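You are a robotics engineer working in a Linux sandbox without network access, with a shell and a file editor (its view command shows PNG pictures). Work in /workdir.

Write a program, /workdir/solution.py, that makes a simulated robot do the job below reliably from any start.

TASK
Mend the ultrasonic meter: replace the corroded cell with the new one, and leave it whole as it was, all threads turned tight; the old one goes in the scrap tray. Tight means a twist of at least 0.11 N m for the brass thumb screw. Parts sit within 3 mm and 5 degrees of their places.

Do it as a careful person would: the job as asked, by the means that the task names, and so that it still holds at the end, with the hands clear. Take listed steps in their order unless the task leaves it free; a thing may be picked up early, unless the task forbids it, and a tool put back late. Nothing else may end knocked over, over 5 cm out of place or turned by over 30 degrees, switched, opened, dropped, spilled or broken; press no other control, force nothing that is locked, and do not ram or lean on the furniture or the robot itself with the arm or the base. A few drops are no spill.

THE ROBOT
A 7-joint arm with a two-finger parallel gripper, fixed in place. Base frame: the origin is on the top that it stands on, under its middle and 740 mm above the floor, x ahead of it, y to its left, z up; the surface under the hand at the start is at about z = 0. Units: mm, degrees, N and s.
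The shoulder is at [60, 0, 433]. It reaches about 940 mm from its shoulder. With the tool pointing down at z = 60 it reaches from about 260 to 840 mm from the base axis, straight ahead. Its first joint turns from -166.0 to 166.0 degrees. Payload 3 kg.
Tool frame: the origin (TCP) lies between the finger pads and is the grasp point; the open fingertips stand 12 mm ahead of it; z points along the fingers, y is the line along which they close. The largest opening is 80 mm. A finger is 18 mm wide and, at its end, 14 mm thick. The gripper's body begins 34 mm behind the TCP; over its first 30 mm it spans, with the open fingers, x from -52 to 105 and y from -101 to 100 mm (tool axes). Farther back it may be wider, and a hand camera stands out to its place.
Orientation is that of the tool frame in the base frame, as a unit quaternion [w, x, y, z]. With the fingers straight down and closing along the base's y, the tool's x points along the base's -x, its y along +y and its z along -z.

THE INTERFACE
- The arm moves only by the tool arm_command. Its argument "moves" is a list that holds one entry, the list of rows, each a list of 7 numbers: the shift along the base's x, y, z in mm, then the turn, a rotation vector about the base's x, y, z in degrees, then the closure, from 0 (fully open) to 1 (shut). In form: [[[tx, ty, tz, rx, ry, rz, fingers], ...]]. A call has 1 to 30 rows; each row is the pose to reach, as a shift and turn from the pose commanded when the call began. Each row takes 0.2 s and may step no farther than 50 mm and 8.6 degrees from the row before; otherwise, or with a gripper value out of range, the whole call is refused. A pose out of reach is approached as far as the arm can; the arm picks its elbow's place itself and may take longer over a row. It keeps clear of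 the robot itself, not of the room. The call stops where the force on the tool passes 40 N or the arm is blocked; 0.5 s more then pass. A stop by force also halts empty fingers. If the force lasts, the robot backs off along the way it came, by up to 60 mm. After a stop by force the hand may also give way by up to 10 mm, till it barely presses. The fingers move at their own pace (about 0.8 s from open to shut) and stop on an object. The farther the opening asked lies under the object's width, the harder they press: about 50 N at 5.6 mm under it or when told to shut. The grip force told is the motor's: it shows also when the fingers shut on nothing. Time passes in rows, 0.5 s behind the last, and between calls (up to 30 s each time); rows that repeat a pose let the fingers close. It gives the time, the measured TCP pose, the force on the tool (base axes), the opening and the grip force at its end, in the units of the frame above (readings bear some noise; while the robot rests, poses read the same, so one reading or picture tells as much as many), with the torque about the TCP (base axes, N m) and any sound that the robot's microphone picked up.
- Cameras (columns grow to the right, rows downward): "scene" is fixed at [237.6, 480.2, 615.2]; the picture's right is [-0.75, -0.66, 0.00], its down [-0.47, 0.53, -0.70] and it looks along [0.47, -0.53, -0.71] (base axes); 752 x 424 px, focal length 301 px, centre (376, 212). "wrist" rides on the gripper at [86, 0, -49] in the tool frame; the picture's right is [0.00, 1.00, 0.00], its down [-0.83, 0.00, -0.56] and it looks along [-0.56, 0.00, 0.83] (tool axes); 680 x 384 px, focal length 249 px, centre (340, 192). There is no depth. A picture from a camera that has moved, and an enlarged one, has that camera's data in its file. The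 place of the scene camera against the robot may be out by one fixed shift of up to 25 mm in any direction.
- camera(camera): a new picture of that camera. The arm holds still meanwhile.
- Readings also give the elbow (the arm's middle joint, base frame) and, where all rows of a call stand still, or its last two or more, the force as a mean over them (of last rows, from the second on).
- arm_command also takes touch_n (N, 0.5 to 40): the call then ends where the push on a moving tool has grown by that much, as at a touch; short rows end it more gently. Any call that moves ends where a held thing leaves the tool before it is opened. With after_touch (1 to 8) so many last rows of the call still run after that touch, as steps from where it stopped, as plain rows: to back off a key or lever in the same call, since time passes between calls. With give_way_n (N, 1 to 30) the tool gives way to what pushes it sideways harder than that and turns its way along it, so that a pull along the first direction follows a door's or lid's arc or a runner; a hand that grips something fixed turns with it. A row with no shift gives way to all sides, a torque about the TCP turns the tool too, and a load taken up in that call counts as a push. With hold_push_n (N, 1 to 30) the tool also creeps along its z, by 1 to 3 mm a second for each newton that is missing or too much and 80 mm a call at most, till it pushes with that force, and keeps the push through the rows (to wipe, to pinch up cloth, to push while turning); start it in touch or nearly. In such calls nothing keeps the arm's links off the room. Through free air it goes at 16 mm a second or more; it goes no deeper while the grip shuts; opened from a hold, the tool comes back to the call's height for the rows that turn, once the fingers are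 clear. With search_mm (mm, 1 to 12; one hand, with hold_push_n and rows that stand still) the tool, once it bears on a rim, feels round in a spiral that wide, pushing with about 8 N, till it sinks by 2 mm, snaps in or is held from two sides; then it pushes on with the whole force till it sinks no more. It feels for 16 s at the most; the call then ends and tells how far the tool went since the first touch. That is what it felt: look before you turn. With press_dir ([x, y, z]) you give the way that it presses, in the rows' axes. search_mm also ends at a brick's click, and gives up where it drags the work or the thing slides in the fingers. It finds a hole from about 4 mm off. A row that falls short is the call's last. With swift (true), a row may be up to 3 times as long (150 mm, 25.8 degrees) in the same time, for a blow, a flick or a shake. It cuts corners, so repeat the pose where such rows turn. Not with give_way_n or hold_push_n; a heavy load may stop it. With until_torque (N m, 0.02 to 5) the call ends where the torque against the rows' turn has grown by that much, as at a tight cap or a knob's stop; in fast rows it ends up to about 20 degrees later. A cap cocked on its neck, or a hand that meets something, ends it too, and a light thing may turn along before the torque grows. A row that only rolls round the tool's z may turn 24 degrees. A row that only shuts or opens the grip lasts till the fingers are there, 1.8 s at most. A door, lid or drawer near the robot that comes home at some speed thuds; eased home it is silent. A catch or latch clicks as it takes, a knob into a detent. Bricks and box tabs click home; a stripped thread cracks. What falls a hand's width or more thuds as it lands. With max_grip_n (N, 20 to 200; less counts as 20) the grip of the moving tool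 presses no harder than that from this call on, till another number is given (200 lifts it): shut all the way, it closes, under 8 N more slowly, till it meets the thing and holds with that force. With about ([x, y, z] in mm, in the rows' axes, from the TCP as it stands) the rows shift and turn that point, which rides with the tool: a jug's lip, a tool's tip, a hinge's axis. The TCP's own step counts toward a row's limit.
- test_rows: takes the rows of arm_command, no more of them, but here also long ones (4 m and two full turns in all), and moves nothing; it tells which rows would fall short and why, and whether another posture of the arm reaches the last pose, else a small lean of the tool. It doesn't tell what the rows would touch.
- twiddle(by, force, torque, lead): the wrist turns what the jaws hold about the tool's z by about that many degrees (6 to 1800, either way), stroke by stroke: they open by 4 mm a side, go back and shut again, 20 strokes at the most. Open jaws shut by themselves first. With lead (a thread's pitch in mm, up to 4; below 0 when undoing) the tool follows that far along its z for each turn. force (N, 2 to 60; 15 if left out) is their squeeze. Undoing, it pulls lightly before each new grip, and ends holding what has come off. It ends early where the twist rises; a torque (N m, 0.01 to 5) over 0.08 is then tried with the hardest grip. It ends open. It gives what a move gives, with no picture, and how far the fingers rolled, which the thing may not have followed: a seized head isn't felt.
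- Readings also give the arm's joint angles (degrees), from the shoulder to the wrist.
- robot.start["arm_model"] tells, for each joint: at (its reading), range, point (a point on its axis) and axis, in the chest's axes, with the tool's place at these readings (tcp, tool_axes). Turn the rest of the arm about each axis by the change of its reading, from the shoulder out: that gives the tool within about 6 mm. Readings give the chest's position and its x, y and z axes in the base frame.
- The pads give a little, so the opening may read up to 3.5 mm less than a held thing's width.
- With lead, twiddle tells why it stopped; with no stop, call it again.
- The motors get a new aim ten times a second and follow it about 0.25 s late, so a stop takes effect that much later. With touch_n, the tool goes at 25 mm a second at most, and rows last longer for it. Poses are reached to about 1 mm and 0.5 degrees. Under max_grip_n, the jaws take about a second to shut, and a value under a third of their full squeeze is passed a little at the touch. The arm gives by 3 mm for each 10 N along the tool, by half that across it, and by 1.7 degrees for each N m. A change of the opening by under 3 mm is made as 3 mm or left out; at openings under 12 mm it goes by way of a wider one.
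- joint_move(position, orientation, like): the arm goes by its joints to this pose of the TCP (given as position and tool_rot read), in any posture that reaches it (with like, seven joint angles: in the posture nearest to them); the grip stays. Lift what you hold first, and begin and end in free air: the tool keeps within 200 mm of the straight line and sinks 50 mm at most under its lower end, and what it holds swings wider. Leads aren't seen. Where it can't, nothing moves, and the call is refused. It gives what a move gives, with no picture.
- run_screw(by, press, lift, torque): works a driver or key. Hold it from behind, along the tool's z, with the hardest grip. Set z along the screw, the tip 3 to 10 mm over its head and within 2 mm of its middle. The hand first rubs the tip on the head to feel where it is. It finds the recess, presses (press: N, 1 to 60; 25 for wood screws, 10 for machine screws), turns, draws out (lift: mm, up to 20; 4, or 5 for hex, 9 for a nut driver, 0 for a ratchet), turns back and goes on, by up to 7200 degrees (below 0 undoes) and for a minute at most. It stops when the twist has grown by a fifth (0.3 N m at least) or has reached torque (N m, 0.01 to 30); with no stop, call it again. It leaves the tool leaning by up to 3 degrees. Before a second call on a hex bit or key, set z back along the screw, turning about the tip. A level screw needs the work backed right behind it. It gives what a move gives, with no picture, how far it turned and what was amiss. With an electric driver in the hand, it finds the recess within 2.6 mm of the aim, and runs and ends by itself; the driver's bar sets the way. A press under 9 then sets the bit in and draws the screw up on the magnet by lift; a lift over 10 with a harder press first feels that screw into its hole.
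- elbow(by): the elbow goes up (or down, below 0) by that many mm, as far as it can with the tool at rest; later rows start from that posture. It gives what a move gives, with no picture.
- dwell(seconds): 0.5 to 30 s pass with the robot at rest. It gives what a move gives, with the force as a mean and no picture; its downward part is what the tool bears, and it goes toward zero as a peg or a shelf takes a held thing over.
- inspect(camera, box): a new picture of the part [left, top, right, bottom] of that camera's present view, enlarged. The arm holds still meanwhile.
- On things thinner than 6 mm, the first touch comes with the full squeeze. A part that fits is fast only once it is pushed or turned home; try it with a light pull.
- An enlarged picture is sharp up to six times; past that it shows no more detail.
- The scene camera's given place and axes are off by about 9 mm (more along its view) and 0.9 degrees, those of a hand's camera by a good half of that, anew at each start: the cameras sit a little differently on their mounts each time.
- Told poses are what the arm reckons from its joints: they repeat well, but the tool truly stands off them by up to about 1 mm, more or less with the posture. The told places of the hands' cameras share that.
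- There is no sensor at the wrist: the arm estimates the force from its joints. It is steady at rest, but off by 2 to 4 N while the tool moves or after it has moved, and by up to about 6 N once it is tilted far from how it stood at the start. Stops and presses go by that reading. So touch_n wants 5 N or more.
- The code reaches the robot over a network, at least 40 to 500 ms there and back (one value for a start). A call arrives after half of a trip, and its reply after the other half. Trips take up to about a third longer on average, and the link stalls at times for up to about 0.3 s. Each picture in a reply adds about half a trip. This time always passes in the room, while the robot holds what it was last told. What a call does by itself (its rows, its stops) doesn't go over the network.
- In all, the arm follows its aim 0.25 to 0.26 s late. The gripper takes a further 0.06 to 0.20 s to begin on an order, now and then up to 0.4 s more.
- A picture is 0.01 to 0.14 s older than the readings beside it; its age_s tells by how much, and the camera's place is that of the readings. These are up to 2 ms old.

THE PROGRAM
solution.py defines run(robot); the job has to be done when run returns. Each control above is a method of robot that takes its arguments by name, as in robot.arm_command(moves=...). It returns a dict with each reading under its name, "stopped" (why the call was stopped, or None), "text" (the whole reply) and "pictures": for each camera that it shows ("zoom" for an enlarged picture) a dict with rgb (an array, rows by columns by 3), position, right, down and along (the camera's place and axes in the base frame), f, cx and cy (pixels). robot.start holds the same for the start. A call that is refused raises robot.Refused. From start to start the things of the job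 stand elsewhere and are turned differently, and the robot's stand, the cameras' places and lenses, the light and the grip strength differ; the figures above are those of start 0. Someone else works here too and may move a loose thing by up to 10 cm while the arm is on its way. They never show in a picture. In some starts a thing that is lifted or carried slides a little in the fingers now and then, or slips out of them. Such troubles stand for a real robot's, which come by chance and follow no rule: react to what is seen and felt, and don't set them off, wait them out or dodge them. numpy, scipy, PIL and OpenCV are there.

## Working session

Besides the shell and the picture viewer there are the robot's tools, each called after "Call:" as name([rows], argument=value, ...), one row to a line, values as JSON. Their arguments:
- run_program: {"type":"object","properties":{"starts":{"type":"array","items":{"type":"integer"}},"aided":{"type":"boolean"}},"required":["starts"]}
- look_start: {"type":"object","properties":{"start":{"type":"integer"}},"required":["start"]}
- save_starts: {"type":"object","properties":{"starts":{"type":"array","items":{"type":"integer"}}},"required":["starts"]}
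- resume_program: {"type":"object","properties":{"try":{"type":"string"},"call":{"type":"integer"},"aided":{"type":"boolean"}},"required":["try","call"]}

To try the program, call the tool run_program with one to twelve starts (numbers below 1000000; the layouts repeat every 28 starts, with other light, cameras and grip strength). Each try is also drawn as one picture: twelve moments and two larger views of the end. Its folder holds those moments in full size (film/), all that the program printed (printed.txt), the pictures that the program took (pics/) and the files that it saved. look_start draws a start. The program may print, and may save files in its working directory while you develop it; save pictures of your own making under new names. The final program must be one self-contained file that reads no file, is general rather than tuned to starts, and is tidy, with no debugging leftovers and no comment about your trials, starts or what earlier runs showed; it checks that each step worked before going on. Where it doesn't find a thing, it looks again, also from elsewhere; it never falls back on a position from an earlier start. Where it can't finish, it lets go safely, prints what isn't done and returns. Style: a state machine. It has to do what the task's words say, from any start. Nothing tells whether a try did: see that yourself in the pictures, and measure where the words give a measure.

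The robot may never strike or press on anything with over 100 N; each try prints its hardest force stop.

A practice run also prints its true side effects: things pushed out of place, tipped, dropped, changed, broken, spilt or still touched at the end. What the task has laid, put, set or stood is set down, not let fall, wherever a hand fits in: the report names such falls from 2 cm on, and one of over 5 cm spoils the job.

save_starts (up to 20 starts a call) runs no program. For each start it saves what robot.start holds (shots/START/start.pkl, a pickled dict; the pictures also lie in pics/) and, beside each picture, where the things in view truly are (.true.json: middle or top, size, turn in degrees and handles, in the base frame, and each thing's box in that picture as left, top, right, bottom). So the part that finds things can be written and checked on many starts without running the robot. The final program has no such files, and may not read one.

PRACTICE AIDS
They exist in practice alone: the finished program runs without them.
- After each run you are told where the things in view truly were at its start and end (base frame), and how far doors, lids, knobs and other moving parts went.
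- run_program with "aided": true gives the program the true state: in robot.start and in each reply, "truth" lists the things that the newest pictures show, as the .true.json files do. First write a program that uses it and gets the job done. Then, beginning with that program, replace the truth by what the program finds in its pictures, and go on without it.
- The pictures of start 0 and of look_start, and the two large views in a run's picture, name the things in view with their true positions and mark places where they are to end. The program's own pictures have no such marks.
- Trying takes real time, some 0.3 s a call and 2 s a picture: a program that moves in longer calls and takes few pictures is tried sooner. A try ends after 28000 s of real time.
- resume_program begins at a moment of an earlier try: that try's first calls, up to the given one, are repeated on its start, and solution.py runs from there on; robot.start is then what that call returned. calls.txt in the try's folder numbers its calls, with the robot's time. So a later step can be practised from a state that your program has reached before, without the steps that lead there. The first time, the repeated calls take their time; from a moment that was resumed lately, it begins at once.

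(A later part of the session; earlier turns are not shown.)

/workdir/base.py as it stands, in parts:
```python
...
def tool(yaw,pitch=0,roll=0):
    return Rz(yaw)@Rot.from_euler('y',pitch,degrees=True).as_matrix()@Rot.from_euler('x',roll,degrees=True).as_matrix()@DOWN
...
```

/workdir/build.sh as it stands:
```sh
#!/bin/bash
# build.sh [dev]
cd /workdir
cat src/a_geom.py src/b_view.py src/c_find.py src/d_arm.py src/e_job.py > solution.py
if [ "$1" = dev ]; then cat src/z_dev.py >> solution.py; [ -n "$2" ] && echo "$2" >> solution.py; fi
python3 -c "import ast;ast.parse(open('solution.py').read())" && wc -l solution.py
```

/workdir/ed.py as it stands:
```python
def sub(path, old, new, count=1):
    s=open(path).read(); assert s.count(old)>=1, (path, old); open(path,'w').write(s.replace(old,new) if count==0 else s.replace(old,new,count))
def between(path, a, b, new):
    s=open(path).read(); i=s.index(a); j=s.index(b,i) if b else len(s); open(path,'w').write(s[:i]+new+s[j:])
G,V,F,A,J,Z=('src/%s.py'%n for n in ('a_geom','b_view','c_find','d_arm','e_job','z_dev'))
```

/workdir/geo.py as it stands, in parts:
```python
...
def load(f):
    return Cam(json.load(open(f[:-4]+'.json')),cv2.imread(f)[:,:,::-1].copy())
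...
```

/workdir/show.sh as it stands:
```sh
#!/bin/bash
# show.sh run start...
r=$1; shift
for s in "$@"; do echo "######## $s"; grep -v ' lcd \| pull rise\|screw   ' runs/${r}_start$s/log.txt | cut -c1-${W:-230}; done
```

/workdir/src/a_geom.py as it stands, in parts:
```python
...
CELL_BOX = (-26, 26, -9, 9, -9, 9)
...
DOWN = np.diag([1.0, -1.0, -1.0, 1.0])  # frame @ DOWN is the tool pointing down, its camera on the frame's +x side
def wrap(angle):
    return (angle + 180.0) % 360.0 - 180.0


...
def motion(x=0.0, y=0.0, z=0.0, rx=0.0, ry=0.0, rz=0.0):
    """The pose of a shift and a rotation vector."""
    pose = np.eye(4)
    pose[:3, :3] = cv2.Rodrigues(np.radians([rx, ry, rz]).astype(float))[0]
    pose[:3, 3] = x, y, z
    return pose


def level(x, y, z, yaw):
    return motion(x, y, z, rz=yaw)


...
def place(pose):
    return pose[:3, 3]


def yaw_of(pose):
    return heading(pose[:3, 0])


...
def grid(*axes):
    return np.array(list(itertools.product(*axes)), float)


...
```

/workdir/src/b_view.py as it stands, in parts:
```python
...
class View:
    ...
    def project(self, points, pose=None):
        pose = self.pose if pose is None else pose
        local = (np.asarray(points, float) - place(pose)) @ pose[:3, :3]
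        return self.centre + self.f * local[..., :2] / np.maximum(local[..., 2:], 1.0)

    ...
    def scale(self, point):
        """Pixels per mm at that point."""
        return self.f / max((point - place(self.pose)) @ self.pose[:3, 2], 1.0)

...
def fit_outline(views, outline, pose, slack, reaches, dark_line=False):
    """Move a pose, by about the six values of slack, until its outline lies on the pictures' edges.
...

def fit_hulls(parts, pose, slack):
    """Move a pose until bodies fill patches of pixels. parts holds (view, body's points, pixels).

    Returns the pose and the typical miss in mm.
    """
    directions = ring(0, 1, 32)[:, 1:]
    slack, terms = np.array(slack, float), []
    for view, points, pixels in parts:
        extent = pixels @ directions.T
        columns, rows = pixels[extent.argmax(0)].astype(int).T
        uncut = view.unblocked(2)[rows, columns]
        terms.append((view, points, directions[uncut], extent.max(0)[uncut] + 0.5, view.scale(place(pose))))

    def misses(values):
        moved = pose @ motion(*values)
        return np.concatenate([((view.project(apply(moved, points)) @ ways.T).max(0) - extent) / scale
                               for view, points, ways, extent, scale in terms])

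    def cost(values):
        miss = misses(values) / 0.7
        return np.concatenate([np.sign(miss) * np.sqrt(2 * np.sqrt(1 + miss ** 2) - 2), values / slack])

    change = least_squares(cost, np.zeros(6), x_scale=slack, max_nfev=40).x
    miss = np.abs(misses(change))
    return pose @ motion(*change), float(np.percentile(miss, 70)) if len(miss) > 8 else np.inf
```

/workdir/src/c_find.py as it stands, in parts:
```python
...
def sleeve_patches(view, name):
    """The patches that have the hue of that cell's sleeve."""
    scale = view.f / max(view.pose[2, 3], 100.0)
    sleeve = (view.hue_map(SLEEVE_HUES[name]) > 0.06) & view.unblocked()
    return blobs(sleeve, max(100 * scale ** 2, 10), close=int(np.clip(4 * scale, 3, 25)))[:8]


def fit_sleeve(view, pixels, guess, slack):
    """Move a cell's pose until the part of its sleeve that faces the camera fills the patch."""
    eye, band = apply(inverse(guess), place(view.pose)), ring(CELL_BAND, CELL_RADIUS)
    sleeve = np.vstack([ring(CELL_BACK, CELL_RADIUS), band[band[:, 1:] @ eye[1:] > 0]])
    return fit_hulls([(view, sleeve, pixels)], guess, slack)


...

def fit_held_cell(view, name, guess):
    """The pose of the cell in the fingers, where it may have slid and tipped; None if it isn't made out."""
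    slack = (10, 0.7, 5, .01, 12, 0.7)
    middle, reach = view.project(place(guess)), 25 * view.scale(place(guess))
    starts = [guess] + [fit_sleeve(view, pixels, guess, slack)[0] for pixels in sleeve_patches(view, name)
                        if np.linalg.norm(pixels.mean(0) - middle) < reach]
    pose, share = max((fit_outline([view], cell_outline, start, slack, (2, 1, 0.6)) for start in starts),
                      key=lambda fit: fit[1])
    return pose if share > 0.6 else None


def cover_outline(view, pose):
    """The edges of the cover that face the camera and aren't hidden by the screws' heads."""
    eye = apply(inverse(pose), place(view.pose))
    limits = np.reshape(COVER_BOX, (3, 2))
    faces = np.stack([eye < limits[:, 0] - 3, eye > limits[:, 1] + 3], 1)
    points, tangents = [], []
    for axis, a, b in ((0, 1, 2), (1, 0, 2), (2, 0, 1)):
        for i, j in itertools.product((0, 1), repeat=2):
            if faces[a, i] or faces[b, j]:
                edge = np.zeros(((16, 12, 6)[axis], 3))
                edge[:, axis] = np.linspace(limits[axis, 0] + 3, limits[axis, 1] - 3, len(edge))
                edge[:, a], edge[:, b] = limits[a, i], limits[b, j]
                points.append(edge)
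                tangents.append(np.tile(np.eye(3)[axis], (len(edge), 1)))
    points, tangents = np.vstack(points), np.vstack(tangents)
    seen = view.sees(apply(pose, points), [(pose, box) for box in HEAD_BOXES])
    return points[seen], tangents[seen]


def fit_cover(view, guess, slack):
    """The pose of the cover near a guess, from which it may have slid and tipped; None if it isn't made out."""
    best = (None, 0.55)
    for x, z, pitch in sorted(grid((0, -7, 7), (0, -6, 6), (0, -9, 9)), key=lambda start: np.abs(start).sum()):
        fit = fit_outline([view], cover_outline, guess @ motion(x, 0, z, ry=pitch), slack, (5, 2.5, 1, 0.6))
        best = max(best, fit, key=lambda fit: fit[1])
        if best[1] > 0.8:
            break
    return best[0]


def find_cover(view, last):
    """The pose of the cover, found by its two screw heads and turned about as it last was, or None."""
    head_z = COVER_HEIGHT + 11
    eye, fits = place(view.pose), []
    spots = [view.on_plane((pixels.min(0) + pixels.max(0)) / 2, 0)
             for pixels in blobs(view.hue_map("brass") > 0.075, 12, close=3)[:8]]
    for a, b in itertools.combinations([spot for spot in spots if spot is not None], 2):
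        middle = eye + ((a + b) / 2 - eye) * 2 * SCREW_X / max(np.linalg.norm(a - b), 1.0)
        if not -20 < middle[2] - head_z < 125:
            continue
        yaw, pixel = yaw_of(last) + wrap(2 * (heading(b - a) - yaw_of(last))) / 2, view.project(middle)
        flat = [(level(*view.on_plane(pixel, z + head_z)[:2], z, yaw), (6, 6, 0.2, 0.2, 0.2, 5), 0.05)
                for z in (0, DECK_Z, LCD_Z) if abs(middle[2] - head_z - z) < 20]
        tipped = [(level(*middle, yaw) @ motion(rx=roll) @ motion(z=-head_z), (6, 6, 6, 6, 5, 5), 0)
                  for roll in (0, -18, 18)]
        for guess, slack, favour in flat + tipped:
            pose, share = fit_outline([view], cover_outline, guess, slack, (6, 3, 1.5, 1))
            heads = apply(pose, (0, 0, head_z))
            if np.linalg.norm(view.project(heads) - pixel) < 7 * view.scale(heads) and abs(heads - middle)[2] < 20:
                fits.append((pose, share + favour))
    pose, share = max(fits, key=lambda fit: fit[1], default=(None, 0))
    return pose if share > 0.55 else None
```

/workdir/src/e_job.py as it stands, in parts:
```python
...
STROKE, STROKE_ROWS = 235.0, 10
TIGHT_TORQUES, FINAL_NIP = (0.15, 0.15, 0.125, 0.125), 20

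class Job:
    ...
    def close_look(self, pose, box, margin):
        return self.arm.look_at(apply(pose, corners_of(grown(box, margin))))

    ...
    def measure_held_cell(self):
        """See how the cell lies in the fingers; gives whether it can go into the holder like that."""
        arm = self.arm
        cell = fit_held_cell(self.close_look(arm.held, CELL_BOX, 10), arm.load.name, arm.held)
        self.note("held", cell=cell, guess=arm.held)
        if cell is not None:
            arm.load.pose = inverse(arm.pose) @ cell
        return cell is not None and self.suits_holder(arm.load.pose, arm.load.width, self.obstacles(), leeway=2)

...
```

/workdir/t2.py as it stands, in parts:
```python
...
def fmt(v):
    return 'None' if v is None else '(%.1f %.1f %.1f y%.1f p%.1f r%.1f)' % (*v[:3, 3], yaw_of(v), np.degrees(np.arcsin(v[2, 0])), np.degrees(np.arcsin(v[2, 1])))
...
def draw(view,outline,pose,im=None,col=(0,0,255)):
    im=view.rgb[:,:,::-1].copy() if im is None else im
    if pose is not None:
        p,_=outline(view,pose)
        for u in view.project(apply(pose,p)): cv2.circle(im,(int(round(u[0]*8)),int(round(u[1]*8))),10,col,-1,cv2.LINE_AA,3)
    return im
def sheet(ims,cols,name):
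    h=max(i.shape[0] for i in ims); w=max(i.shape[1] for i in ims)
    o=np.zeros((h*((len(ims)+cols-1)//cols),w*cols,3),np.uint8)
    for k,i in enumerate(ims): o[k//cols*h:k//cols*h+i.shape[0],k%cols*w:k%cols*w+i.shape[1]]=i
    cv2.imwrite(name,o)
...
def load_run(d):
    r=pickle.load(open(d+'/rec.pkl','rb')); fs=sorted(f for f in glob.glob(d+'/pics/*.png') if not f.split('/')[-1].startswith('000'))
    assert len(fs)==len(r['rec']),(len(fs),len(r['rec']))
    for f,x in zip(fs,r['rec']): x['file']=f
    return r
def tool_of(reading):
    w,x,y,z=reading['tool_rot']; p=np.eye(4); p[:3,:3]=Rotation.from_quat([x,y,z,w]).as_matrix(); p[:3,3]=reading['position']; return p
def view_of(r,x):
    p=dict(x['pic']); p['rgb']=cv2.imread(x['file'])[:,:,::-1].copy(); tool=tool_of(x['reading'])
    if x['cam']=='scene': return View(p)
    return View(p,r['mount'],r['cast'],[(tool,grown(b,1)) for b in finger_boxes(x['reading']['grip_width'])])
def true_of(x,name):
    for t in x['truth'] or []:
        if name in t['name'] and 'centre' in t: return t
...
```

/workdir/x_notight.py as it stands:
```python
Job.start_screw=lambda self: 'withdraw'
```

```bash
cd /workdir; cp -r src bak/src_1005; W=210 ./show.sh 037 7 11 | grep -v 'held cover\|seen cover'
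```

```text
######## 7
   0.0 == locate_meter (call 0)
   9.2 == survey (call 5)
  39.2 calibrated strain=0.46 mount=[1.48, -0.73, -8.71, 0.35, -0.07, -0.07] meter=(105.2 587.4 -0.0 y-135.0 p-0.0 r0.0)   TRUE ery cover [105.0, 588.0, 92.0] y-135.0 t0
  39.2 survey leaflet=(159.7 436.6 -0.0 y-130.5 p0.0 r0.0) tray=(349.9 663.5 0.0 y45.3 p0.0 r-0.0) new=(110.8 456.1 10.5 y-148.6 p0.9 r0.0)   TRUE new cell [111.0, 457.0, 9.0] y-146.0 t0 | crap tray [354.0, 664
  39.2 == undo_screw (call 21)
 124.1 screw state=loose   TRUE umb screw [137.0, 619.0, 97.0] y-135.0 t0 | umb screw [74.0, 557.0, 101.0] y58.0 t0
 125.4 == undo_screw (call 49)
 207.0 screw state=loose   TRUE umb screw [136.0, 619.0, 101.0] y64.0 t0 | umb screw [74.0, 557.0, 101.0] y58.0 t0
 208.2 == fetch_cover (call 77)
 226.5 == park_cover (call 86)
 242.4 == pull_old_cell (call 98)
 252.3 == bin_old_cell (call 103)
 256.7 seen tray=(353.4 661.3 0.0 y44.2 p-0.0 r-0.0)   TRUE crap tray [354.0, 664.0, 15.0] y-135.0 t0
 268.6 == check_tray (call 109)
 269.9 binned old=(353.5 661.6 20.1 y134.3 p-9.9 r-0.1) area=664   TRUE oded cell [360.0, 665.0, 13.0] y135.0 t43
 269.9 == fetch_cell (call 111)
 273.7 rough cell=(111.5 456.2 11.4 y-146.5 p0.5 r0.0) cost=None   TRUE new cell [111.0, 457.0, 9.0] y-146.0 t0
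       !! Blocked ('the fingers find no room at the new cell',) at ['fetch_cell:1429']
 284.7 == back_off (call 116)
 292.9 == fetch_cover (call 117)
 310.3 == park_cover (call 127)
 328.3 == fetch_cell (call 140)
 332.1 rough cell=(110.3 455.5 10.1 y-146.5 p0.9 r-0.1) cost=23.00   TRUE new cell [111.0, 457.0, 9.0] y-146.0 t0
 349.5 fine cell=(110.7 456.0 9.0 y-146.5 p0.4 r0.0) share=0.96 cost=26.00 tool=(101.6 450.0 19.1 y123.5 p-0.0 r-0.4) opening=80 width=50.00   TRUE new cell [111.0, 457.0, 9.0] y-146.0 t0
 362.1 == insert_cell (call 150)
 362.1 == lay_cell_down (call 150)
 371.8 == fetch_cell (call 154)
 373.4 rough cell=(-65.4 502.8 9.6 y-164.8 p-0.8 r0.0) cost=4.50   TRUE new cell [-65.0, 503.0, 9.0] y-165.0 t0
 378.9 fine cell=(-65.5 502.4 9.0 y-165.5 p1.0 r0.0) share=0.80 cost=4.50 tool=(-65.4 502.4 13.5 y14.5 p-1.0 r0.0) opening=34 width=18.00   TRUE new cell [-65.0, 503.0, 9.0] y-165.0 t0
 386.9 == insert_cell (call 163)
 391.0 held cell=(74.6 619.8 118.9 y-136.5 p6.0 r6.7) guess=(73.7 619.6 125.1 y-135.0 p0.0 r6.7)   TRUE new cell [75.0, 620.0, 119.0] y-136.0 t10
 393.2 held cell=(105.3 588.1 126.4 y-134.5 p-0.8 r7.1) guess=(104.9 587.5 125.6 y-135.0 p0.1 r7.1)   TRUE new cell [105.0, 588.0, 126.0] y-135.0 t8
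 395.0 held cell=(105.5 587.4 111.9 y-134.9 p0.1 r6.7) guess=(105.3 587.5 111.9 y-135.0 p0.0 r6.7)   TRUE new cell [105.0, 587.0, 112.0] y-135.0 t8
 399.9 pressed cell=(105.8 588.3 91.0 y-135.3 p-0.4 r6.8) force=[3.1, -4.4, 10.9]   TRUE new cell [105.0, 588.0, 91.0] y-135.0 t8
 404.1 == check_cell (call 174)
 412.4 seated proud=-0.69 cell=(106.1 588.7 92.0 y-135.1 p-0.0 r0.0)   TRUE new cell [105.0, 588.0, 91.0] y-135.0 t12
 412.4 == fetch_cover (call 180)
 433.1 == seat_cover (call 190)
 450.9 == start_screw (call 203)
     #213 arm_command t481.6 p[74.1, 556.3, 123.1] F[1.2, -1.8, -0.2] w16.8 g35.9 J7 -145 stopped in row 4: the force on the tool changed by as much as was aske 
 484.0 screw state=started   TRUE umb screw [137.0, 619.0, 101.0] y62.0 t0 | umb screw [74.0, 557.0, 100.0] y-50.0 t0
 485.2 == start_screw (call 216)
     #225 arm_command t508.8 p[136.5, 618.4, 123.6] F[1.1, -2.6, -1.1] w16.8 g36.1 J7 -149 stopped in row 4: the force on the tool changed by as much as was aske 
 511.2 screw state=started   TRUE umb screw [137.0, 619.0, 100.0] y-49.0 t0 | umb screw [74.0, 557.0, 100.0] y-50.0 t0
 512.5 == tighten_screw (call 228)
     #247 twiddle t586.4 p[136.8, 619.7, 119.8] F[-0.7, -2.2, 0.3] w28.0 g0.0 J7 -6 the twist at the wrist rose to the torque asked for 
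 586.4 screw torque=0.15 words=['fingers rolled: 64.0\nstrokes: 3\nstopped: the twist at the wrist rose to the torque asked for']   TRUE umb screw [137.0, 619.0, 97.0] y32.0 t0 | umb screw [74.0, 557.0, 100.0] 
 591.3 screw state=tight   TRUE umb screw [137.0, 619.0, 97.0] y24.0 t0 | umb screw [74.0, 557.0, 100.0] y-50.0 t0
 592.5 == tighten_screw (call 251)
     #270 twiddle t670.1 p[74.2, 557.4, 119.6] F[0.1, -1.1, -0.3] w27.3 g0.0 J7 -25 the twist at the wrist rose to the torque asked for 
 670.1 screw torque=0.15 words=['fingers rolled: 64.0\nstrokes: 3\nstopped: the twist at the wrist rose to the torque asked for']   TRUE umb screw [137.0, 619.0, 97.0] y24.0 t0 | umb screw [74.0, 557.0, 97.0] y
 674.8 screw state=tight   TRUE umb screw [137.0, 619.0, 97.0] y24.0 t0 | umb screw [74.0, 557.0, 97.0] y18.0 t0
 676.0 == withdraw (call 274)
 678.0 end meter=(105.2 587.4 -0.0 y-135.0 p-0.0 r0.0)   TRUE ery cover [105.0, 588.0, 92.0] y-135.0 t0
######## 11
   0.0 == locate_meter (call 0)
   7.3 == survey (call 5)
  33.8 calibrated strain=0.66 mount=[1.82, -0.1, -1.93, 0.36, -0.56, 0.36] meter=(157.5 489.6 -0.0 y-89.9 p0.0 r0.0)   TRUE ery cover [158.0, 490.0, 92.0] y-90.0 t0
  33.8 survey leaflet=(385.1 418.1 -0.0 y-80.9 p0.0 r0.0) tray=(275.2 716.8 0.0 y90.6 p0.0 r-0.0) new=(183.7 333.7 10.3 y-26.9 p-2.5 r-0.0)   TRUE new cell [184.0, 333.0, 12.0] y-27.0 t8 | crap tray [280.0, 720
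  33.8 == undo_screw (call 21)
 114.6 screw state=loose   TRUE umb screw [158.0, 534.0, 97.0] y-90.0 t0 | umb screw [158.0, 446.0, 101.0] y104.0 t0
 115.7 == undo_screw (call 49)
 190.3 screw state=loose   TRUE umb screw [158.0, 534.0, 101.0] y106.0 t0 | umb screw [158.0, 446.0, 101.0] y104.0 t0
 191.3 == fetch_cover (call 76)
 204.2 == park_cover (call 84)
 218.2 == pull_old_cell (call 96)
     #101 arm_command t227.1 p[156.3, 489.9, 120.6] F[1.5, -0.5, 0.4] w0.0 g32.4 J7 -15 stopped in row 8: the held thing left the tool; the commanded pose is  
       !! Dropped ('old cell',) at ['pull_old_cell:1444', 'move:893', 'follow:885', 'rows:875']
 227.1 == back_off (call 101)
 230.1 == fetch_cell (call 103)
 231.6 rough cell=(157.6 490.2 92.4 y-89.1 p4.7 r-0.0) cost=7.00   TRUE oded cell [158.0, 490.0, 97.0] y-90.0 t45
 235.0 fine cell=(157.9 489.4 97.7 y-89.8 p0.1 r0.0) share=0.85 cost=5.50 tool=(157.9 489.4 102.2 y-89.8 p0.1 r0.0) opening=25 width=18.00   TRUE oded cell [158.0, 490.0, 97.0] y-90.0 t45
 243.3 == bin_old_cell (call 111)
 247.7 seen tray=(279.0 717.1 0.0 y89.6 p0.0 r-0.0)   TRUE crap tray [280.0, 720.0, 15.0] y-90.0 t0
 256.0 == check_tray (call 117)
 257.3 binned old=(278.9 717.2 16.1 y-90.3 p-0.0 r0.2) area=628   TRUE oded cell [279.0, 717.0, 13.0] y-90.0 t45
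 257.3 == fetch_cell (call 119)
 260.7 rough cell=(184.0 333.5 11.8 y-28.6 p-3.0 r0.1) cost=14.00   TRUE new cell [184.0, 333.0, 12.0] y-27.0 t8
 264.9 fine cell=(183.4 333.0 11.8 y-27.3 p-7.1 r0.0) share=0.87 cost=14.00 tool=(180.6 334.5 18.2 y-52.4 p-6.5 r3.0) opening=40 width=18.00   TRUE new cell [184.0, 333.0, 12.0] y-27.0 t8
 272.7 == insert_cell (call 128)
 276.4 held cell=None guess=(112.5 489.2 125.4 y-89.7 p0.0 r7.1)   TRUE new cell [113.0, 486.0, 126.0] y-90.0 t7
 276.4 == lay_cell_down (call 130)
 284.0 == fetch_cell (call 134)
 285.5 rough cell=(16.6 485.5 9.4 y-90.1 p0.4 r0.0) cost=4.50   TRUE new cell [17.0, 486.0, 9.0] y-90.0 t0
 289.4 fine cell=(16.8 485.8 9.0 y-90.1 p-0.0 r0.0) share=0.92 cost=4.50 tool=(16.8 485.8 13.5 y-90.1 p-0.0 r0.0) opening=34 width=18.00   TRUE new cell [17.0, 486.0, 9.0] y-90.0 t0
 296.4 == insert_cell (call 143)
     #144 arm_command t297.9 p[16.8, 486.1, 104.6] F[1.4, -0.7, 0.4] w0.0 g34.4 J7 -15 stopped in row 4: the held thing left the tool; the commanded pose is  
       !! Dropped ('new cell',) at ['insert_cell:1510', 'travel:1079', 'move:893', 'follow:885', 'rows:875']
 297.9 == back_off (call 144)
 300.9 == fetch_cell (call 146)
 302.4 rough cell=(16.2 486.6 9.9 y-90.7 p0.2 r0.0) cost=4.50   TRUE new cell [17.0, 487.0, 9.0] y-90.0 t0
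 306.4 fine cell=(16.3 486.8 9.0 y-90.2 p-0.3 r0.0) share=0.93 cost=4.50 tool=(16.3 486.8 13.5 y-90.2 p-0.3 r0.0) opening=34 width=18.00   TRUE new cell [17.0, 487.0, 9.0] y-90.0 t0
 313.4 == insert_cell (call 155)
 316.3 held cell=(112.3 489.5 124.3 y-89.7 p0.4 r7.1) guess=(112.8 489.9 124.9 y-89.8 p0.1 r7.1)   TRUE new cell [113.0, 489.0, 125.0] y-90.0 t6
 318.5 held cell=(157.3 489.7 124.6 y-89.8 p0.1 r7.0) guess=(156.9 489.9 124.9 y-89.8 p0.1 r7.0)   TRUE new cell [158.0, 490.0, 125.0] y-90.0 t6
 319.9 held cell=(157.5 490.0 112.5 y-89.8 p0.1 r7.1) guess=(157.6 489.8 112.1 y-89.8 p0.0 r7.1)   TRUE new cell [158.0, 490.0, 113.0] y-90.0 t6
 324.5 pressed cell=(157.7 490.0 90.2 y-89.9 p-0.0 r7.0) force=[-0.8, -4.7, 13.1]   TRUE new cell [158.0, 490.0, 91.0] y-90.0 t6
 327.8 == check_cell (call 166)
 335.0 seated proud=-0.70 cell=(157.4 489.5 91.6 y-90.0 p0.3 r0.0)   TRUE new cell [158.0, 490.0, 91.0] y-90.0 t8
 335.0 == fetch_cover (call 172)
     #181 arm_command t349.1 p[214.7, 489.7, 131.9] F[1.4, 0.7, -1.2] w13.2 g0.0 J7 -35 stopped in row 4: the held thing left the tool; the commanded pose is  
       !! Dropped ('cover',) at ['fetch_cover:1331', 'move:893', 'follow:885', 'rows:875']
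 349.1 == back_off (call 181)
 352.1 == fetch_cover (call 183)
 366.2 == seat_cover (call 193)
 380.7 == start_screw (call 205)
     #214 arm_command t406.6 p[157.3, 445.4, 123.3] F[0.7, 0.1, 0.2] w16.8 g43.6 J7 -159 stopped in row 4: the force on the tool changed by as much as was aske 
 408.8 screw state=started   TRUE umb screw [158.0, 534.0, 101.0] y107.0 t0 | umb screw [158.0, 446.0, 100.0] y-6.0 t0
 409.9 == start_screw (call 217)
     #226 arm_command t432.4 p[157.3, 533.4, 123.4] F[1.3, 0.3, 0.3] w16.8 g43.9 J7 -160 stopped in row 4: the force on the tool changed by as much as was aske 
 434.5 screw state=started   TRUE umb screw [158.0, 534.0, 100.0] y-3.0 t0 | umb screw [158.0, 446.0, 100.0] y-6.0 t0
 435.6 == tighten_screw (call 229)
     #248 twiddle t520.6 p[157.5, 534.2, 119.9] F[1.0, 1.2, 0.7] w28.3 g0.1 J7 -60 the twist at the wrist rose to the torque asked for 
 520.6 screw torque=0.15 words=['fingers rolled: 202.0\nstrokes: 4\nstopped: the twist at the wrist rose to the torque asked for']   TRUE umb screw [158.0, 534.0, 97.0] y81.0 t0 | umb screw [158.0, 446.0, 100.0
 524.6 screw state=tight   TRUE umb screw [158.0, 534.0, 97.0] y66.0 t0 | umb screw [158.0, 446.0, 100.0] y-6.0 t0
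 525.7 == tighten_screw (call 252)
     #270 twiddle t625.6 p[157.8, 446.3, 120.2] F[1.1, -0.2, 1.9] w27.2 g0.0 J7 -2 the twist at the wrist rose to the torque asked for 
 625.6 screw torque=0.15 words=['fingers rolled: 438.0\nstrokes: 5\nstopped: the twist at the wrist rose to the torque asked for']   TRUE umb screw [158.0, 534.0, 97.0] y66.0 t0 | umb screw [158.0, 446.0, 97.0]
 629.9 screw state=tight   TRUE umb screw [158.0, 534.0, 97.0] y66.0 t0 | umb screw [158.0, 446.0, 97.0] y60.0 t0
 631.0 == withdraw (call 274)
 633.3 end meter=(157.5 489.6 -0.0 y-89.9 p0.0 r0.0)   TRUE ery cover [158.0, 489.0, 92.0] y-90.0 t0
```

View /workdir/runs/037_start11/film.png

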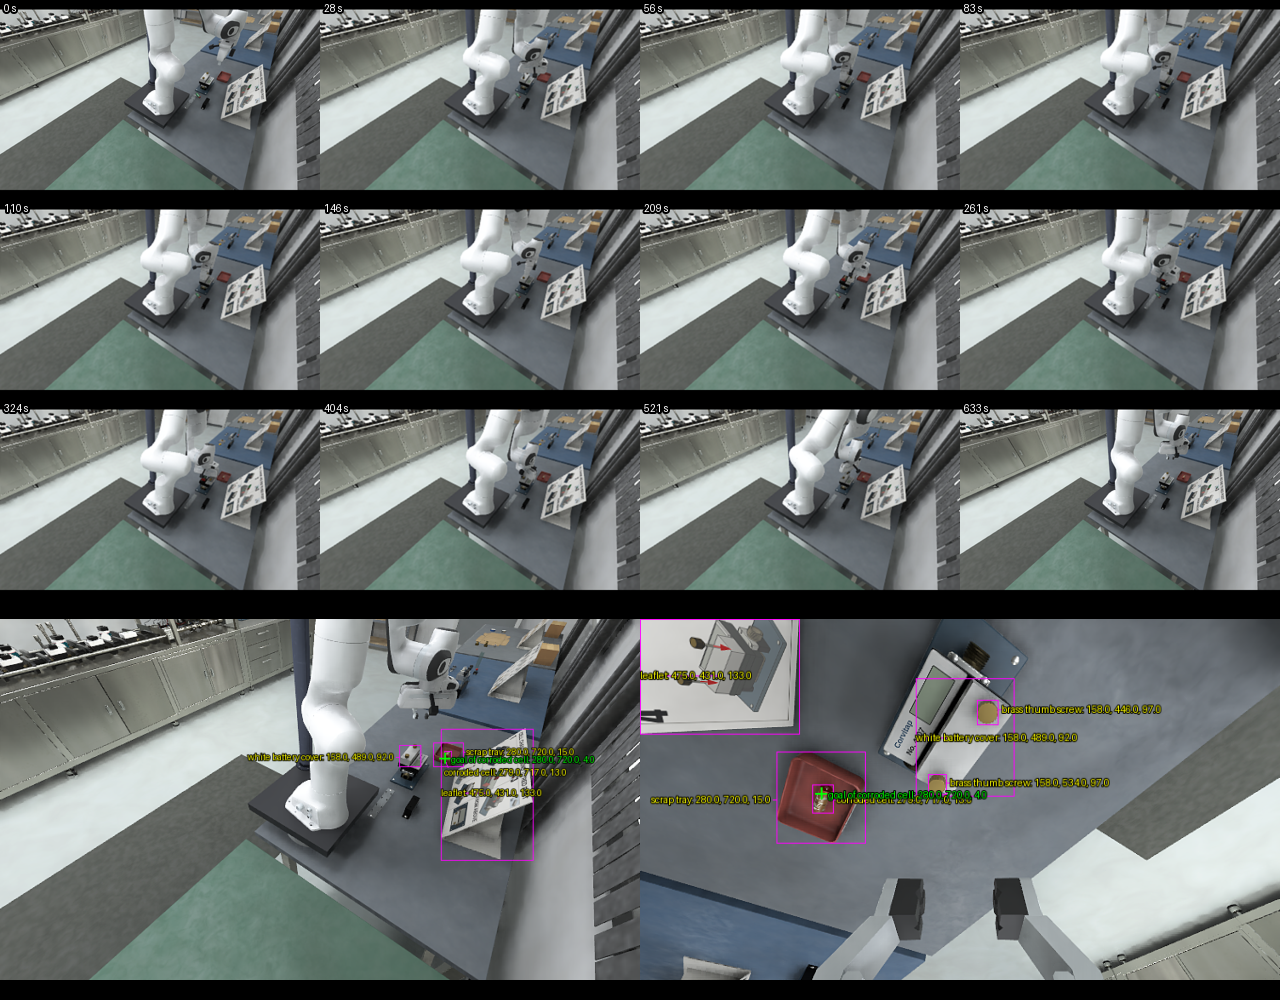

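```bash
cd /workdir && cat t8.py; sed -n 1,80p t2.py; ls runs/037_start11/pics | head -50
```

```text
from t2 import *
# t8.py run start states... : contact sheet of the pictures of those states
r=load_run('runs/%s_start%s'%(sys.argv[1],sys.argv[2])); ims=[]
for x in r['rec']:
    if x['state'] in sys.argv[4:]: ims.append(label(cv2.imread(x['file']),x['state']+' '+x['file'].split('/')[-1]))
a,b=map(int,sys.argv[3].split(':')); sheet([cv2.resize(i,None,fx=.75,fy=.75,interpolation=cv2.INTER_AREA) for i in ims[a:b]],3,'pics/t.png'); print(len(ims))
import time,pickle,json,glob,sys
exec(''.join(open(f'src/{n}.py').read() for n in ('a_geom','b_view','c_find','d_arm')))
def fmt(v):
    return 'None' if v is None else '(%.1f %.1f %.1f y%.1f p%.1f r%.1f)' % (*v[:3, 3], yaw_of(v), np.degrees(np.arcsin(v[2, 0])), np.degrees(np.arcsin(v[2, 1])))
def pic(f):
    p=json.load(open(f[:-4]+'.json')); p['rgb']=cv2.imread(f)[:,:,::-1].copy(); return p
def draw(view,outline,pose,im=None,col=(0,0,255)):
    im=view.rgb[:,:,::-1].copy() if im is None else im
    if pose is not None:
        p,_=outline(view,pose)
        for u in view.project(apply(pose,p)): cv2.circle(im,(int(round(u[0]*8)),int(round(u[1]*8))),10,col,-1,cv2.LINE_AA,3)
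    return im
def sheet(ims,cols,name):
    h=max(i.shape[0] for i in ims); w=max(i.shape[1] for i in ims)
    o=np.zeros((h*((len(ims)+cols-1)//cols),w*cols,3),np.uint8)
    for k,i in enumerate(ims): o[k//cols*h:k//cols*h+i.shape[0],k%cols*w:k%cols*w+i.shape[1]]=i
    cv2.imwrite(name,o)
def label(im,t): cv2.putText(im,t,(4,16),0,.55,(0,255,255),2); return im
if __name__=='__x__':
    e=np.array([2.78,-2.79,-6.75,-0.3,-0.29,-0.29]); meter=level(540.3,192.2,0,179.6)
    d=pickle.load(open('shots/0/start.pkl','rb'))
    class R: start=d
    arm=Arm(R); cast=colour_cast(d['pictures']['wrist']['rgb'])
    def view(f,w):
        p=pic(f); tool=told_pose(p)@inverse(arm.mount)
        return View(p,e,cast,[(tool,grown(b,1)) for b in finger_boxes(w)]),tool
    ims=[]
    for f,w in (('runs/011_start0/pics/142_zoom.png',30),('runs/011_start0/pics/168_wrist.png',56),('runs/008_start0/pics/077_zoom.png',60),('runs/011_start0/pics/172_wrist.png',26)):
        v,tool=view(f,w); t=time.time(); c=find_cell(v,'green',meter,None)
        c2,sh=fit_outline([v],cell_outline,c,(3,3,2,.01,4,5),(2,1)) if c is not None else (None,0)
        print(f,fmt(c),fmt(c2),sh,time.time()-t); ims.append(draw(v,cell_outline,c2))
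    for f,w in (('runs/011_start0/pics/142_zoom.png',30),('runs/008_start0/pics/072_wrist.png',60),('runs/008_start0/pics/075_zoom.png',60),('runs/011_start0/pics/168_wrist.png',56)):
        v,tool=view(f,w); t=time.time(); c=find_cover(v,meter); print(f,fmt(c),time.time()-t); ims.append(draw(v,cover_outline,c))
    for f in ('runs/011_start0/pics/148_zoom.png','runs/011_start0/pics/152_zoom.png','runs/011_start0/pics/164_zoom.png'):
        v,tool=view(f,44.4); t=time.time(); c=fit_held_cover(v,tool@DOWN@motion(z=-23)); print(f,fmt(tool),fmt(c),time.time()-t); ims.append(draw(v,cover_outline,c))
    v,tool=view('runs/009_start0/pics/096_zoom.png',16.6); c=fit_held_cell(v,'brass',tool@DOWN@motion(z=-3)); print(fmt(tool),fmt(c)); ims.append(draw(v,cell_outline,c))
    v,tool=view('runs/009_start0/pics/104_wrist.png',40); print(fmt(find_tray(v)))
    sheet(ims,3,'pics/t.png')
def load_run(d):
    r=pickle.load(open(d+'/rec.pkl','rb')); fs=sorted(f for f in glob.glob(d+'/pics/*.png') if not f.split('/')[-1].startswith('000'))
    assert len(fs)==len(r['rec']),(len(fs),len(r['rec']))
    for f,x in zip(fs,r['rec']): x['file']=f
    return r
def tool_of(reading):
    w,x,y,z=reading['tool_rot']; p=np.eye(4); p[:3,:3]=Rotation.from_quat([x,y,z,w]).as_matrix(); p[:3,3]=reading['position']; return p
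def view_of(r,x):
    p=dict(x['pic']); p['rgb']=cv2.imread(x['file'])[:,:,::-1].copy(); tool=tool_of(x['reading'])
    if x['cam']=='scene': return View(p)
    return View(p,r['mount'],r['cast'],[(tool,grown(b,1)) for b in finger_boxes(x['reading']['grip_width'])])
def true_of(x,name):
    for t in x['truth'] or []:
        if name in t['name'] and 'centre' in t: return t
def wire(view,pose,box,im,col=(0,255,0)):
    c=view.project(apply(pose,corners_of(box)))
    for i in range(8):
        for b in (1,2,4):
            if not i&b: cv2.line(im,tuple(int(round(v*8)) for v in c[i]),tuple(int(round(v*8)) for v in c[i|b]),col,1,cv2.LINE_AA,3)
    return im
000_scene.json
000_scene.png
000_wrist.json
000_wrist.png
003_wrist.json
003_wrist.png
006_wrist.json
006_wrist.png
008_wrist.json
008_wrist.png
011_wrist.json
011_wrist.png
013_wrist.json
013_wrist.png
016_zoom.json
016_zoom.png
018_zoom.json
018_zoom.png
021_zoom.json
021_zoom.png
023_zoom.json
023_zoom.png
026_zoom.json
026_zoom.png
103_zoom.json
103_zoom.png
109_zoom.json
109_zoom.png
113_zoom.json
113_zoom.png
116_zoom.json
116_zoom.png
121_zoom.json
121_zoom.png
131_wrist.json
131_wrist.png
134_zoom.json
134_zoom.png
141_wrist.json
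141_wrist.png
147_zoom.json
147_zoom.png
149_wrist.json
149_wrist.png
153_zoom.json
153_zoom.png
160_zoom.json
160_zoom.png
166_wrist.json
166_wrist.png
```

```bash
cd /workdir && cat > t11.py <<'EOF'
from t2 import *
r=load_run('runs/037_start11')
x=[x for x in r['rec'] if x['state']=='insert_cell'][0]
v=view_of(r,x); guess=level(112.5,489.2,125.4,-89.7)@motion(rx=7.1)
print(x['file'],true_of(x,'new cell'))
slack = (10, 0.7, 5, .01, 12, 0.7)
ims=[draw(v,cell_outline,guess)]
middle, reach = v.project(place(guess)), 25 * v.scale(place(guess))
starts=[guess]+[fit_sleeve(v,p,guess,slack)[0] for p in sleeve_patches(v,'new cell') if np.linalg.norm(p.mean(0)-middle)<reach]
for s in starts:
    for sl in (slack,(10,1,5,.01,12,4)):
        p,sh=fit_outline([v],cell_outline,s,sl,(2,1,.6)); print(fmt(s),fmt(p),sh); ims.append(draw(v,cell_outline,p))
sheet(ims,2,'pics/t.png')
EOF
python3 t11.py
```

```text
runs/037_start11/pics/160_zoom.png {'name': 'new cell', 'centre': [113.0, 486.0, 126.0], 'size': [50.0, 18.0, 18.0], 'yaw': -90.0, 'tilt': 7, 'foot_top_z': [116.0, 136.0]}
(112.5 489.2 125.4 y-89.7 p0.0 r7.1) (112.5 489.2 125.2 y-90.4 p3.1 r7.1) 0.5116279069767442
(112.5 489.2 125.4 y-89.7 p0.0 r7.1) (112.5 489.2 125.2 y-90.5 p3.1 r7.1) 0.5116279069767442
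(112.4 491.0 124.1 y-89.9 p2.8 r7.1) (112.6 490.5 124.8 y-90.5 p3.7 r7.1) 0.5116279069767442
(112.4 491.0 124.1 y-89.9 p2.8 r7.1) (112.6 490.5 124.8 y-90.6 p3.7 r7.1) 0.5348837209302325
```

View /workdir/pics/t.png

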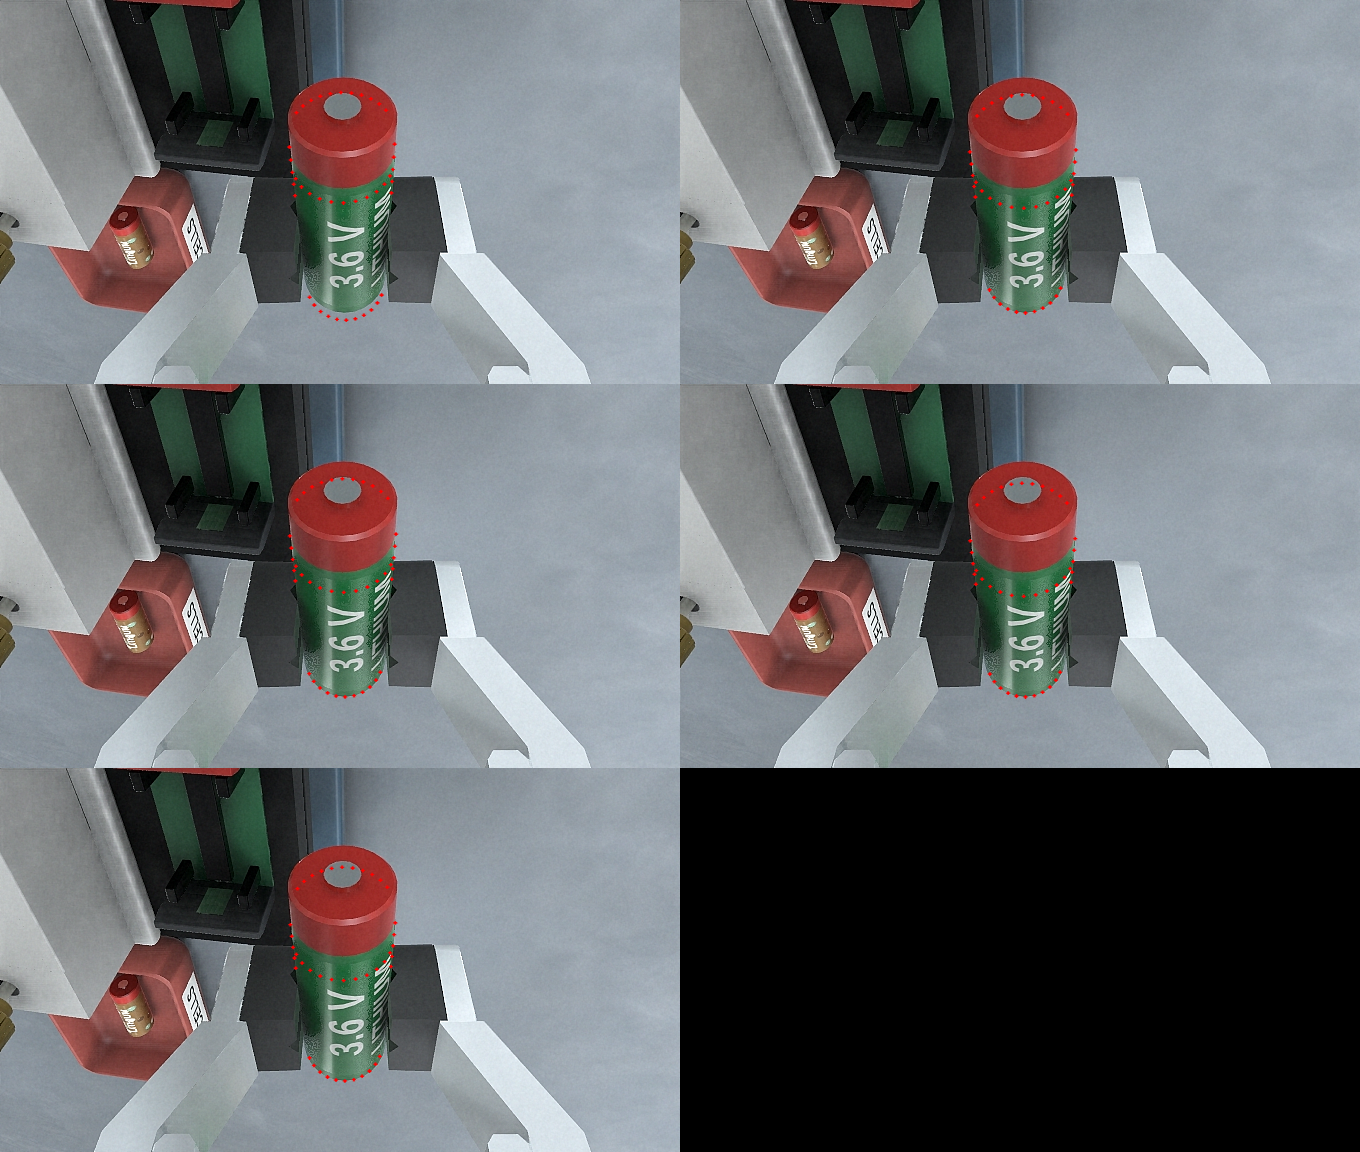

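```bash
cd /workdir && python3 - <<'EOF'
from ed import *
between(F,'def fit_held_cell(','def cover_outline(','''def fit_held_cell(view, guess):
    """The pose of the cell in the fingers, or None."""
    starts = grid((0, -4, 4, -8, 8), (0, -4, 4, -8), (0, -7, 7))
    return fit_near(view, cell_outline, guess, starts, (10, 0.7, 5, .01, 12, 0.7), (2.5, 1, 0.6), 0.65)


''')
between(F,'def fit_cover(','def find_cover(','''def fit_cover(view, guess, slack):
    """The pose of the cover near a guess, or None."""
    starts = grid((0, -7, 7), (0, -6, 6), (0, -9, 9))
    return fit_near(view, cover_outline, guess, starts, slack, (5, 2.5, 1, 0.6), 0.55)


''')
sub(V,'def fit_hulls(','''def fit_near(view, outline, guess, starts, slack, reaches, least_share):
    """Fit a thing that may have slid and tipped, from starts given as (x, z, pitch). Gives its pose or None."""
    best = (None, least_share)
    for x, z, pitch in sorted(starts, key=lambda start: np.abs(start).sum()):
        fit = fit_outline([view], outline, guess @ motion(x, 0, z, ry=pitch), slack, reaches)
        best = max(best, fit, key=lambda fit: fit[1])
        if best[1] > 0.8:
            break
    return best[0]


def fit_hulls(''')
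sub(J,'fit_held_cell(self.close_look(arm.held, CELL_BOX, 10), arm.load.name, arm.held)','fit_held_cell(self.close_look(arm.held, CELL_BOX, 10), arm.held)')
sub(J,'(0.15, 0.15, 0.125, 0.125), 20','(0.15, 0.15, 0.125, 0.125), 28')
EOF
cat > t12.py <<'EOF'
from t2 import *
import glob
rng=np.random.default_rng(0); errs=[]
for d in sorted(glob.glob('runs/03[57]_start*')):
    r=load_run(d)
    for x in [x for x in r['rec'] if x['state']=='insert_cell'][:2]:
        v=view_of(r,x); t=true_of(x,'new cell'); tool=tool_of(x['reading'])
        g=min((tool@DOWN@motion(z=-4.5,rz=a) for a in (0,180)),key=lambda p:abs(wrap(yaw_of(p)-t['yaw'])))
        out=[]
        for k in range(3):
            gg=g@motion(*( (0,0,0) if k==0 else (rng.uniform(-6,6),0,rng.uniform(-5,5))),ry=0 if k==0 else rng.uniform(-8,8))
            t0=time.time(); c=fit_held_cell(v,gg); dt=time.time()-t0
            sh=None if c is None else fit_outline([v],cell_outline,c,(10,.7,5,.01,12,.7),(.6,))[1]
            out.append('None' if c is None else 'e%.1f s%.2f %.1fs'%(np.linalg.norm(place(c)-t['centre']),sh,dt))
        print(d[5:],'off %.1f'%np.linalg.norm(place(g)-t['centre']),out)
EOF
python3 t12.py
```

```text
035_start10 off 0.4 ['e0.8 s0.98 0.0s', 'e0.8 s0.98 0.3s', 'e0.8 s0.98 0.2s']
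035_start10 off 0.8 ['e1.0 s1.00 0.0s', 'e1.0 s1.00 0.0s', 'e1.0 s1.00 0.0s']
035_start12 off 4.3 ['e1.1 s0.98 0.0s', 'e1.1 s0.98 0.0s', 'e1.1 s0.98 0.0s']
035_start12 off 4.2 ['e0.9 s1.00 0.0s', 'e0.9 s1.00 0.0s', 'e1.0 s1.00 0.0s']
035_start13 off 1.0 ['e1.0 s1.00 0.0s', 'e1.0 s1.00 0.2s', 'e1.0 s1.00 0.0s']
035_start13 off 0.8 ['e0.7 s1.00 0.0s', 'e0.7 s1.00 0.0s', 'e0.7 s1.00 0.1s']
035_start14 off 0.7 ['e1.7 s0.95 0.0s', 'e1.7 s0.95 0.1s', 'e1.7 s0.95 0.0s']
035_start14 off 0.6 ['e0.9 s0.95 0.0s', 'e1.0 s0.95 0.0s', 'e1.0 s0.95 0.1s']
035_start15 off 0.7 ['e0.8 s1.00 0.0s', 'e0.8 s1.00 0.1s', 'e0.8 s1.00 0.7s']
035_start15 off 0.9 ['e0.8 s1.00 0.0s', 'e0.8 s1.00 0.1s', 'e0.8 s1.00 0.9s']
035_start16 off 1.1 ['e0.2 s0.95 0.0s', 'e2.2 s0.83 0.2s', 'e0.2 s0.95 0.1s']
035_start16 off 1.0 ['e0.5 s0.97 0.0s', 'e1.8 s0.83 0.4s', 'e0.5 s0.97 0.1s']
035_start19 off 1.5 ['e1.9 s1.00 0.0s', 'e1.9 s1.00 0.1s', 'e15.5 s0.86 0.1s']
035_start19 off 1.2 ['e1.6 s0.98 0.0s', 'e1.6 s0.98 0.2s', 'e1.6 s0.98 0.0s']
035_start21 off 1.0 ['e0.4 s0.97 0.0s', 'e0.4 s0.97 0.0s', 'e0.4 s0.97 0.2s']
035_start21 off 0.5 ['e0.3 s0.92 0.0s', 'e0.3 s0.92 0.2s', 'e0.3 s0.92 0.1s']
037_start11 off 7.3 ['e0.9 s1.00 0.4s', 'e0.9 s1.00 1.6s', 'e0.9 s1.00 0.1s']
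037_start11 off 0.9 ['e1.1 s1.00 0.0s', 'e1.1 s1.00 0.1s', 'e1.1 s1.00 0.0s']
037_start17 off 0.4 ['e1.0 s1.00 0.0s', 'e1.1 s1.00 0.0s', 'e1.0 s1.00 0.2s']
037_start17 off 0.9 ['e0.2 s1.00 0.0s', 'e0.2 s1.00 0.0s', 'e0.2 s1.00 0.6s']
037_start18 off 4.9 ['e0.8 s0.95 0.1s', 'e0.8 s0.95 0.1s', 'e0.8 s0.95 0.2s']
037_start18 off 4.4 ['e0.8 s0.98 0.1s', 'e0.8 s0.98 0.3s', 'e0.8 s0.98 0.3s']
037_start20 off 4.4 ['e0.9 s0.95 0.1s', 'e0.9 s0.95 0.0s', 'e0.9 s0.95 0.3s']
037_start20 off 4.9 ['e1.1 s0.95 0.0s', 'e1.1 s0.95 0.0s', 'e1.1 s0.95 0.2s']
037_start22 off 2.2 ['e1.4 s1.00 0.0s', 'e1.4 s1.00 0.1s', 'e1.4 s1.00 0.0s']
037_start22 off 1.7 ['e1.6 s0.97 0.0s', 'e1.6 s0.97 0.6s', 'e1.6 s0.97 0.1s']
037_start24 off 0.7 ['e1.2 s0.95 0.0s', 'e1.2 s0.95 0.3s', 'e1.2 s0.95 0.1s']
037_start24 off 0.4 ['e1.0 s0.90 0.0s', 'e1.0 s0.90 0.1s', 'e1.0 s0.90 0.1s']
037_start25 off 1.2 ['e1.3 s0.93 0.0s', 'e1.3 s0.93 0.1s', 'e1.3 s0.93 0.0s']
037_start25 off 0.9 ['e1.1 s0.95 0.0s', 'e1.1 s0.95 0.1s', 'e1.1 s0.95 0.1s']
037_start26 off 4.3 ['e0.9 s1.00 0.1s', 'e0.9 s1.00 0.3s', 'e0.9 s1.00 0.1s']
037_start26 off 4.6 ['e1.1 s0.98 0.1s', 'e1.1 s0.98 0.5s', 'e1.1 s0.98 0.0s']
037_start7 off 6.3 ['e0.4 s0.95 0.1s', 'e0.5 s0.95 0.0s', 'e0.4 s0.95 0.0s']
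037_start7 off 5.9 ['e0.5 s1.00 0.1s', 'e0.4 s1.00 0.3s', 'e0.5 s1.00 0.4s']
037_start8 off 1.6 ['e1.7 s0.98 0.0s', 'e1.7 s0.98 0.0s', 'e1.7 s0.98 0.0s']
037_start8 off 1.9 ['e1.7 s1.00 0.0s', 'e1.7 s1.00 0.3s', 'e1.7 s1.00 0.1s']
```

```bash
cd /workdir && python3 - <<'EOF'
from ed import *
sub(V,'''        if best[1] > 0.8:''','''        if best[1] > 0.9:''')
EOF
cat > x_faults.py <<'EOF'
import random,os; _R=random.Random(os.urandom(8))
_FAULTS={'old cell':[_R.randrange(5,24)],'new cell':[_R.randrange(4,26)]}
EOF
./build.sh dev "$(cat x_notight.py x_faults.py)"
```

```text
1695 solution.py
```

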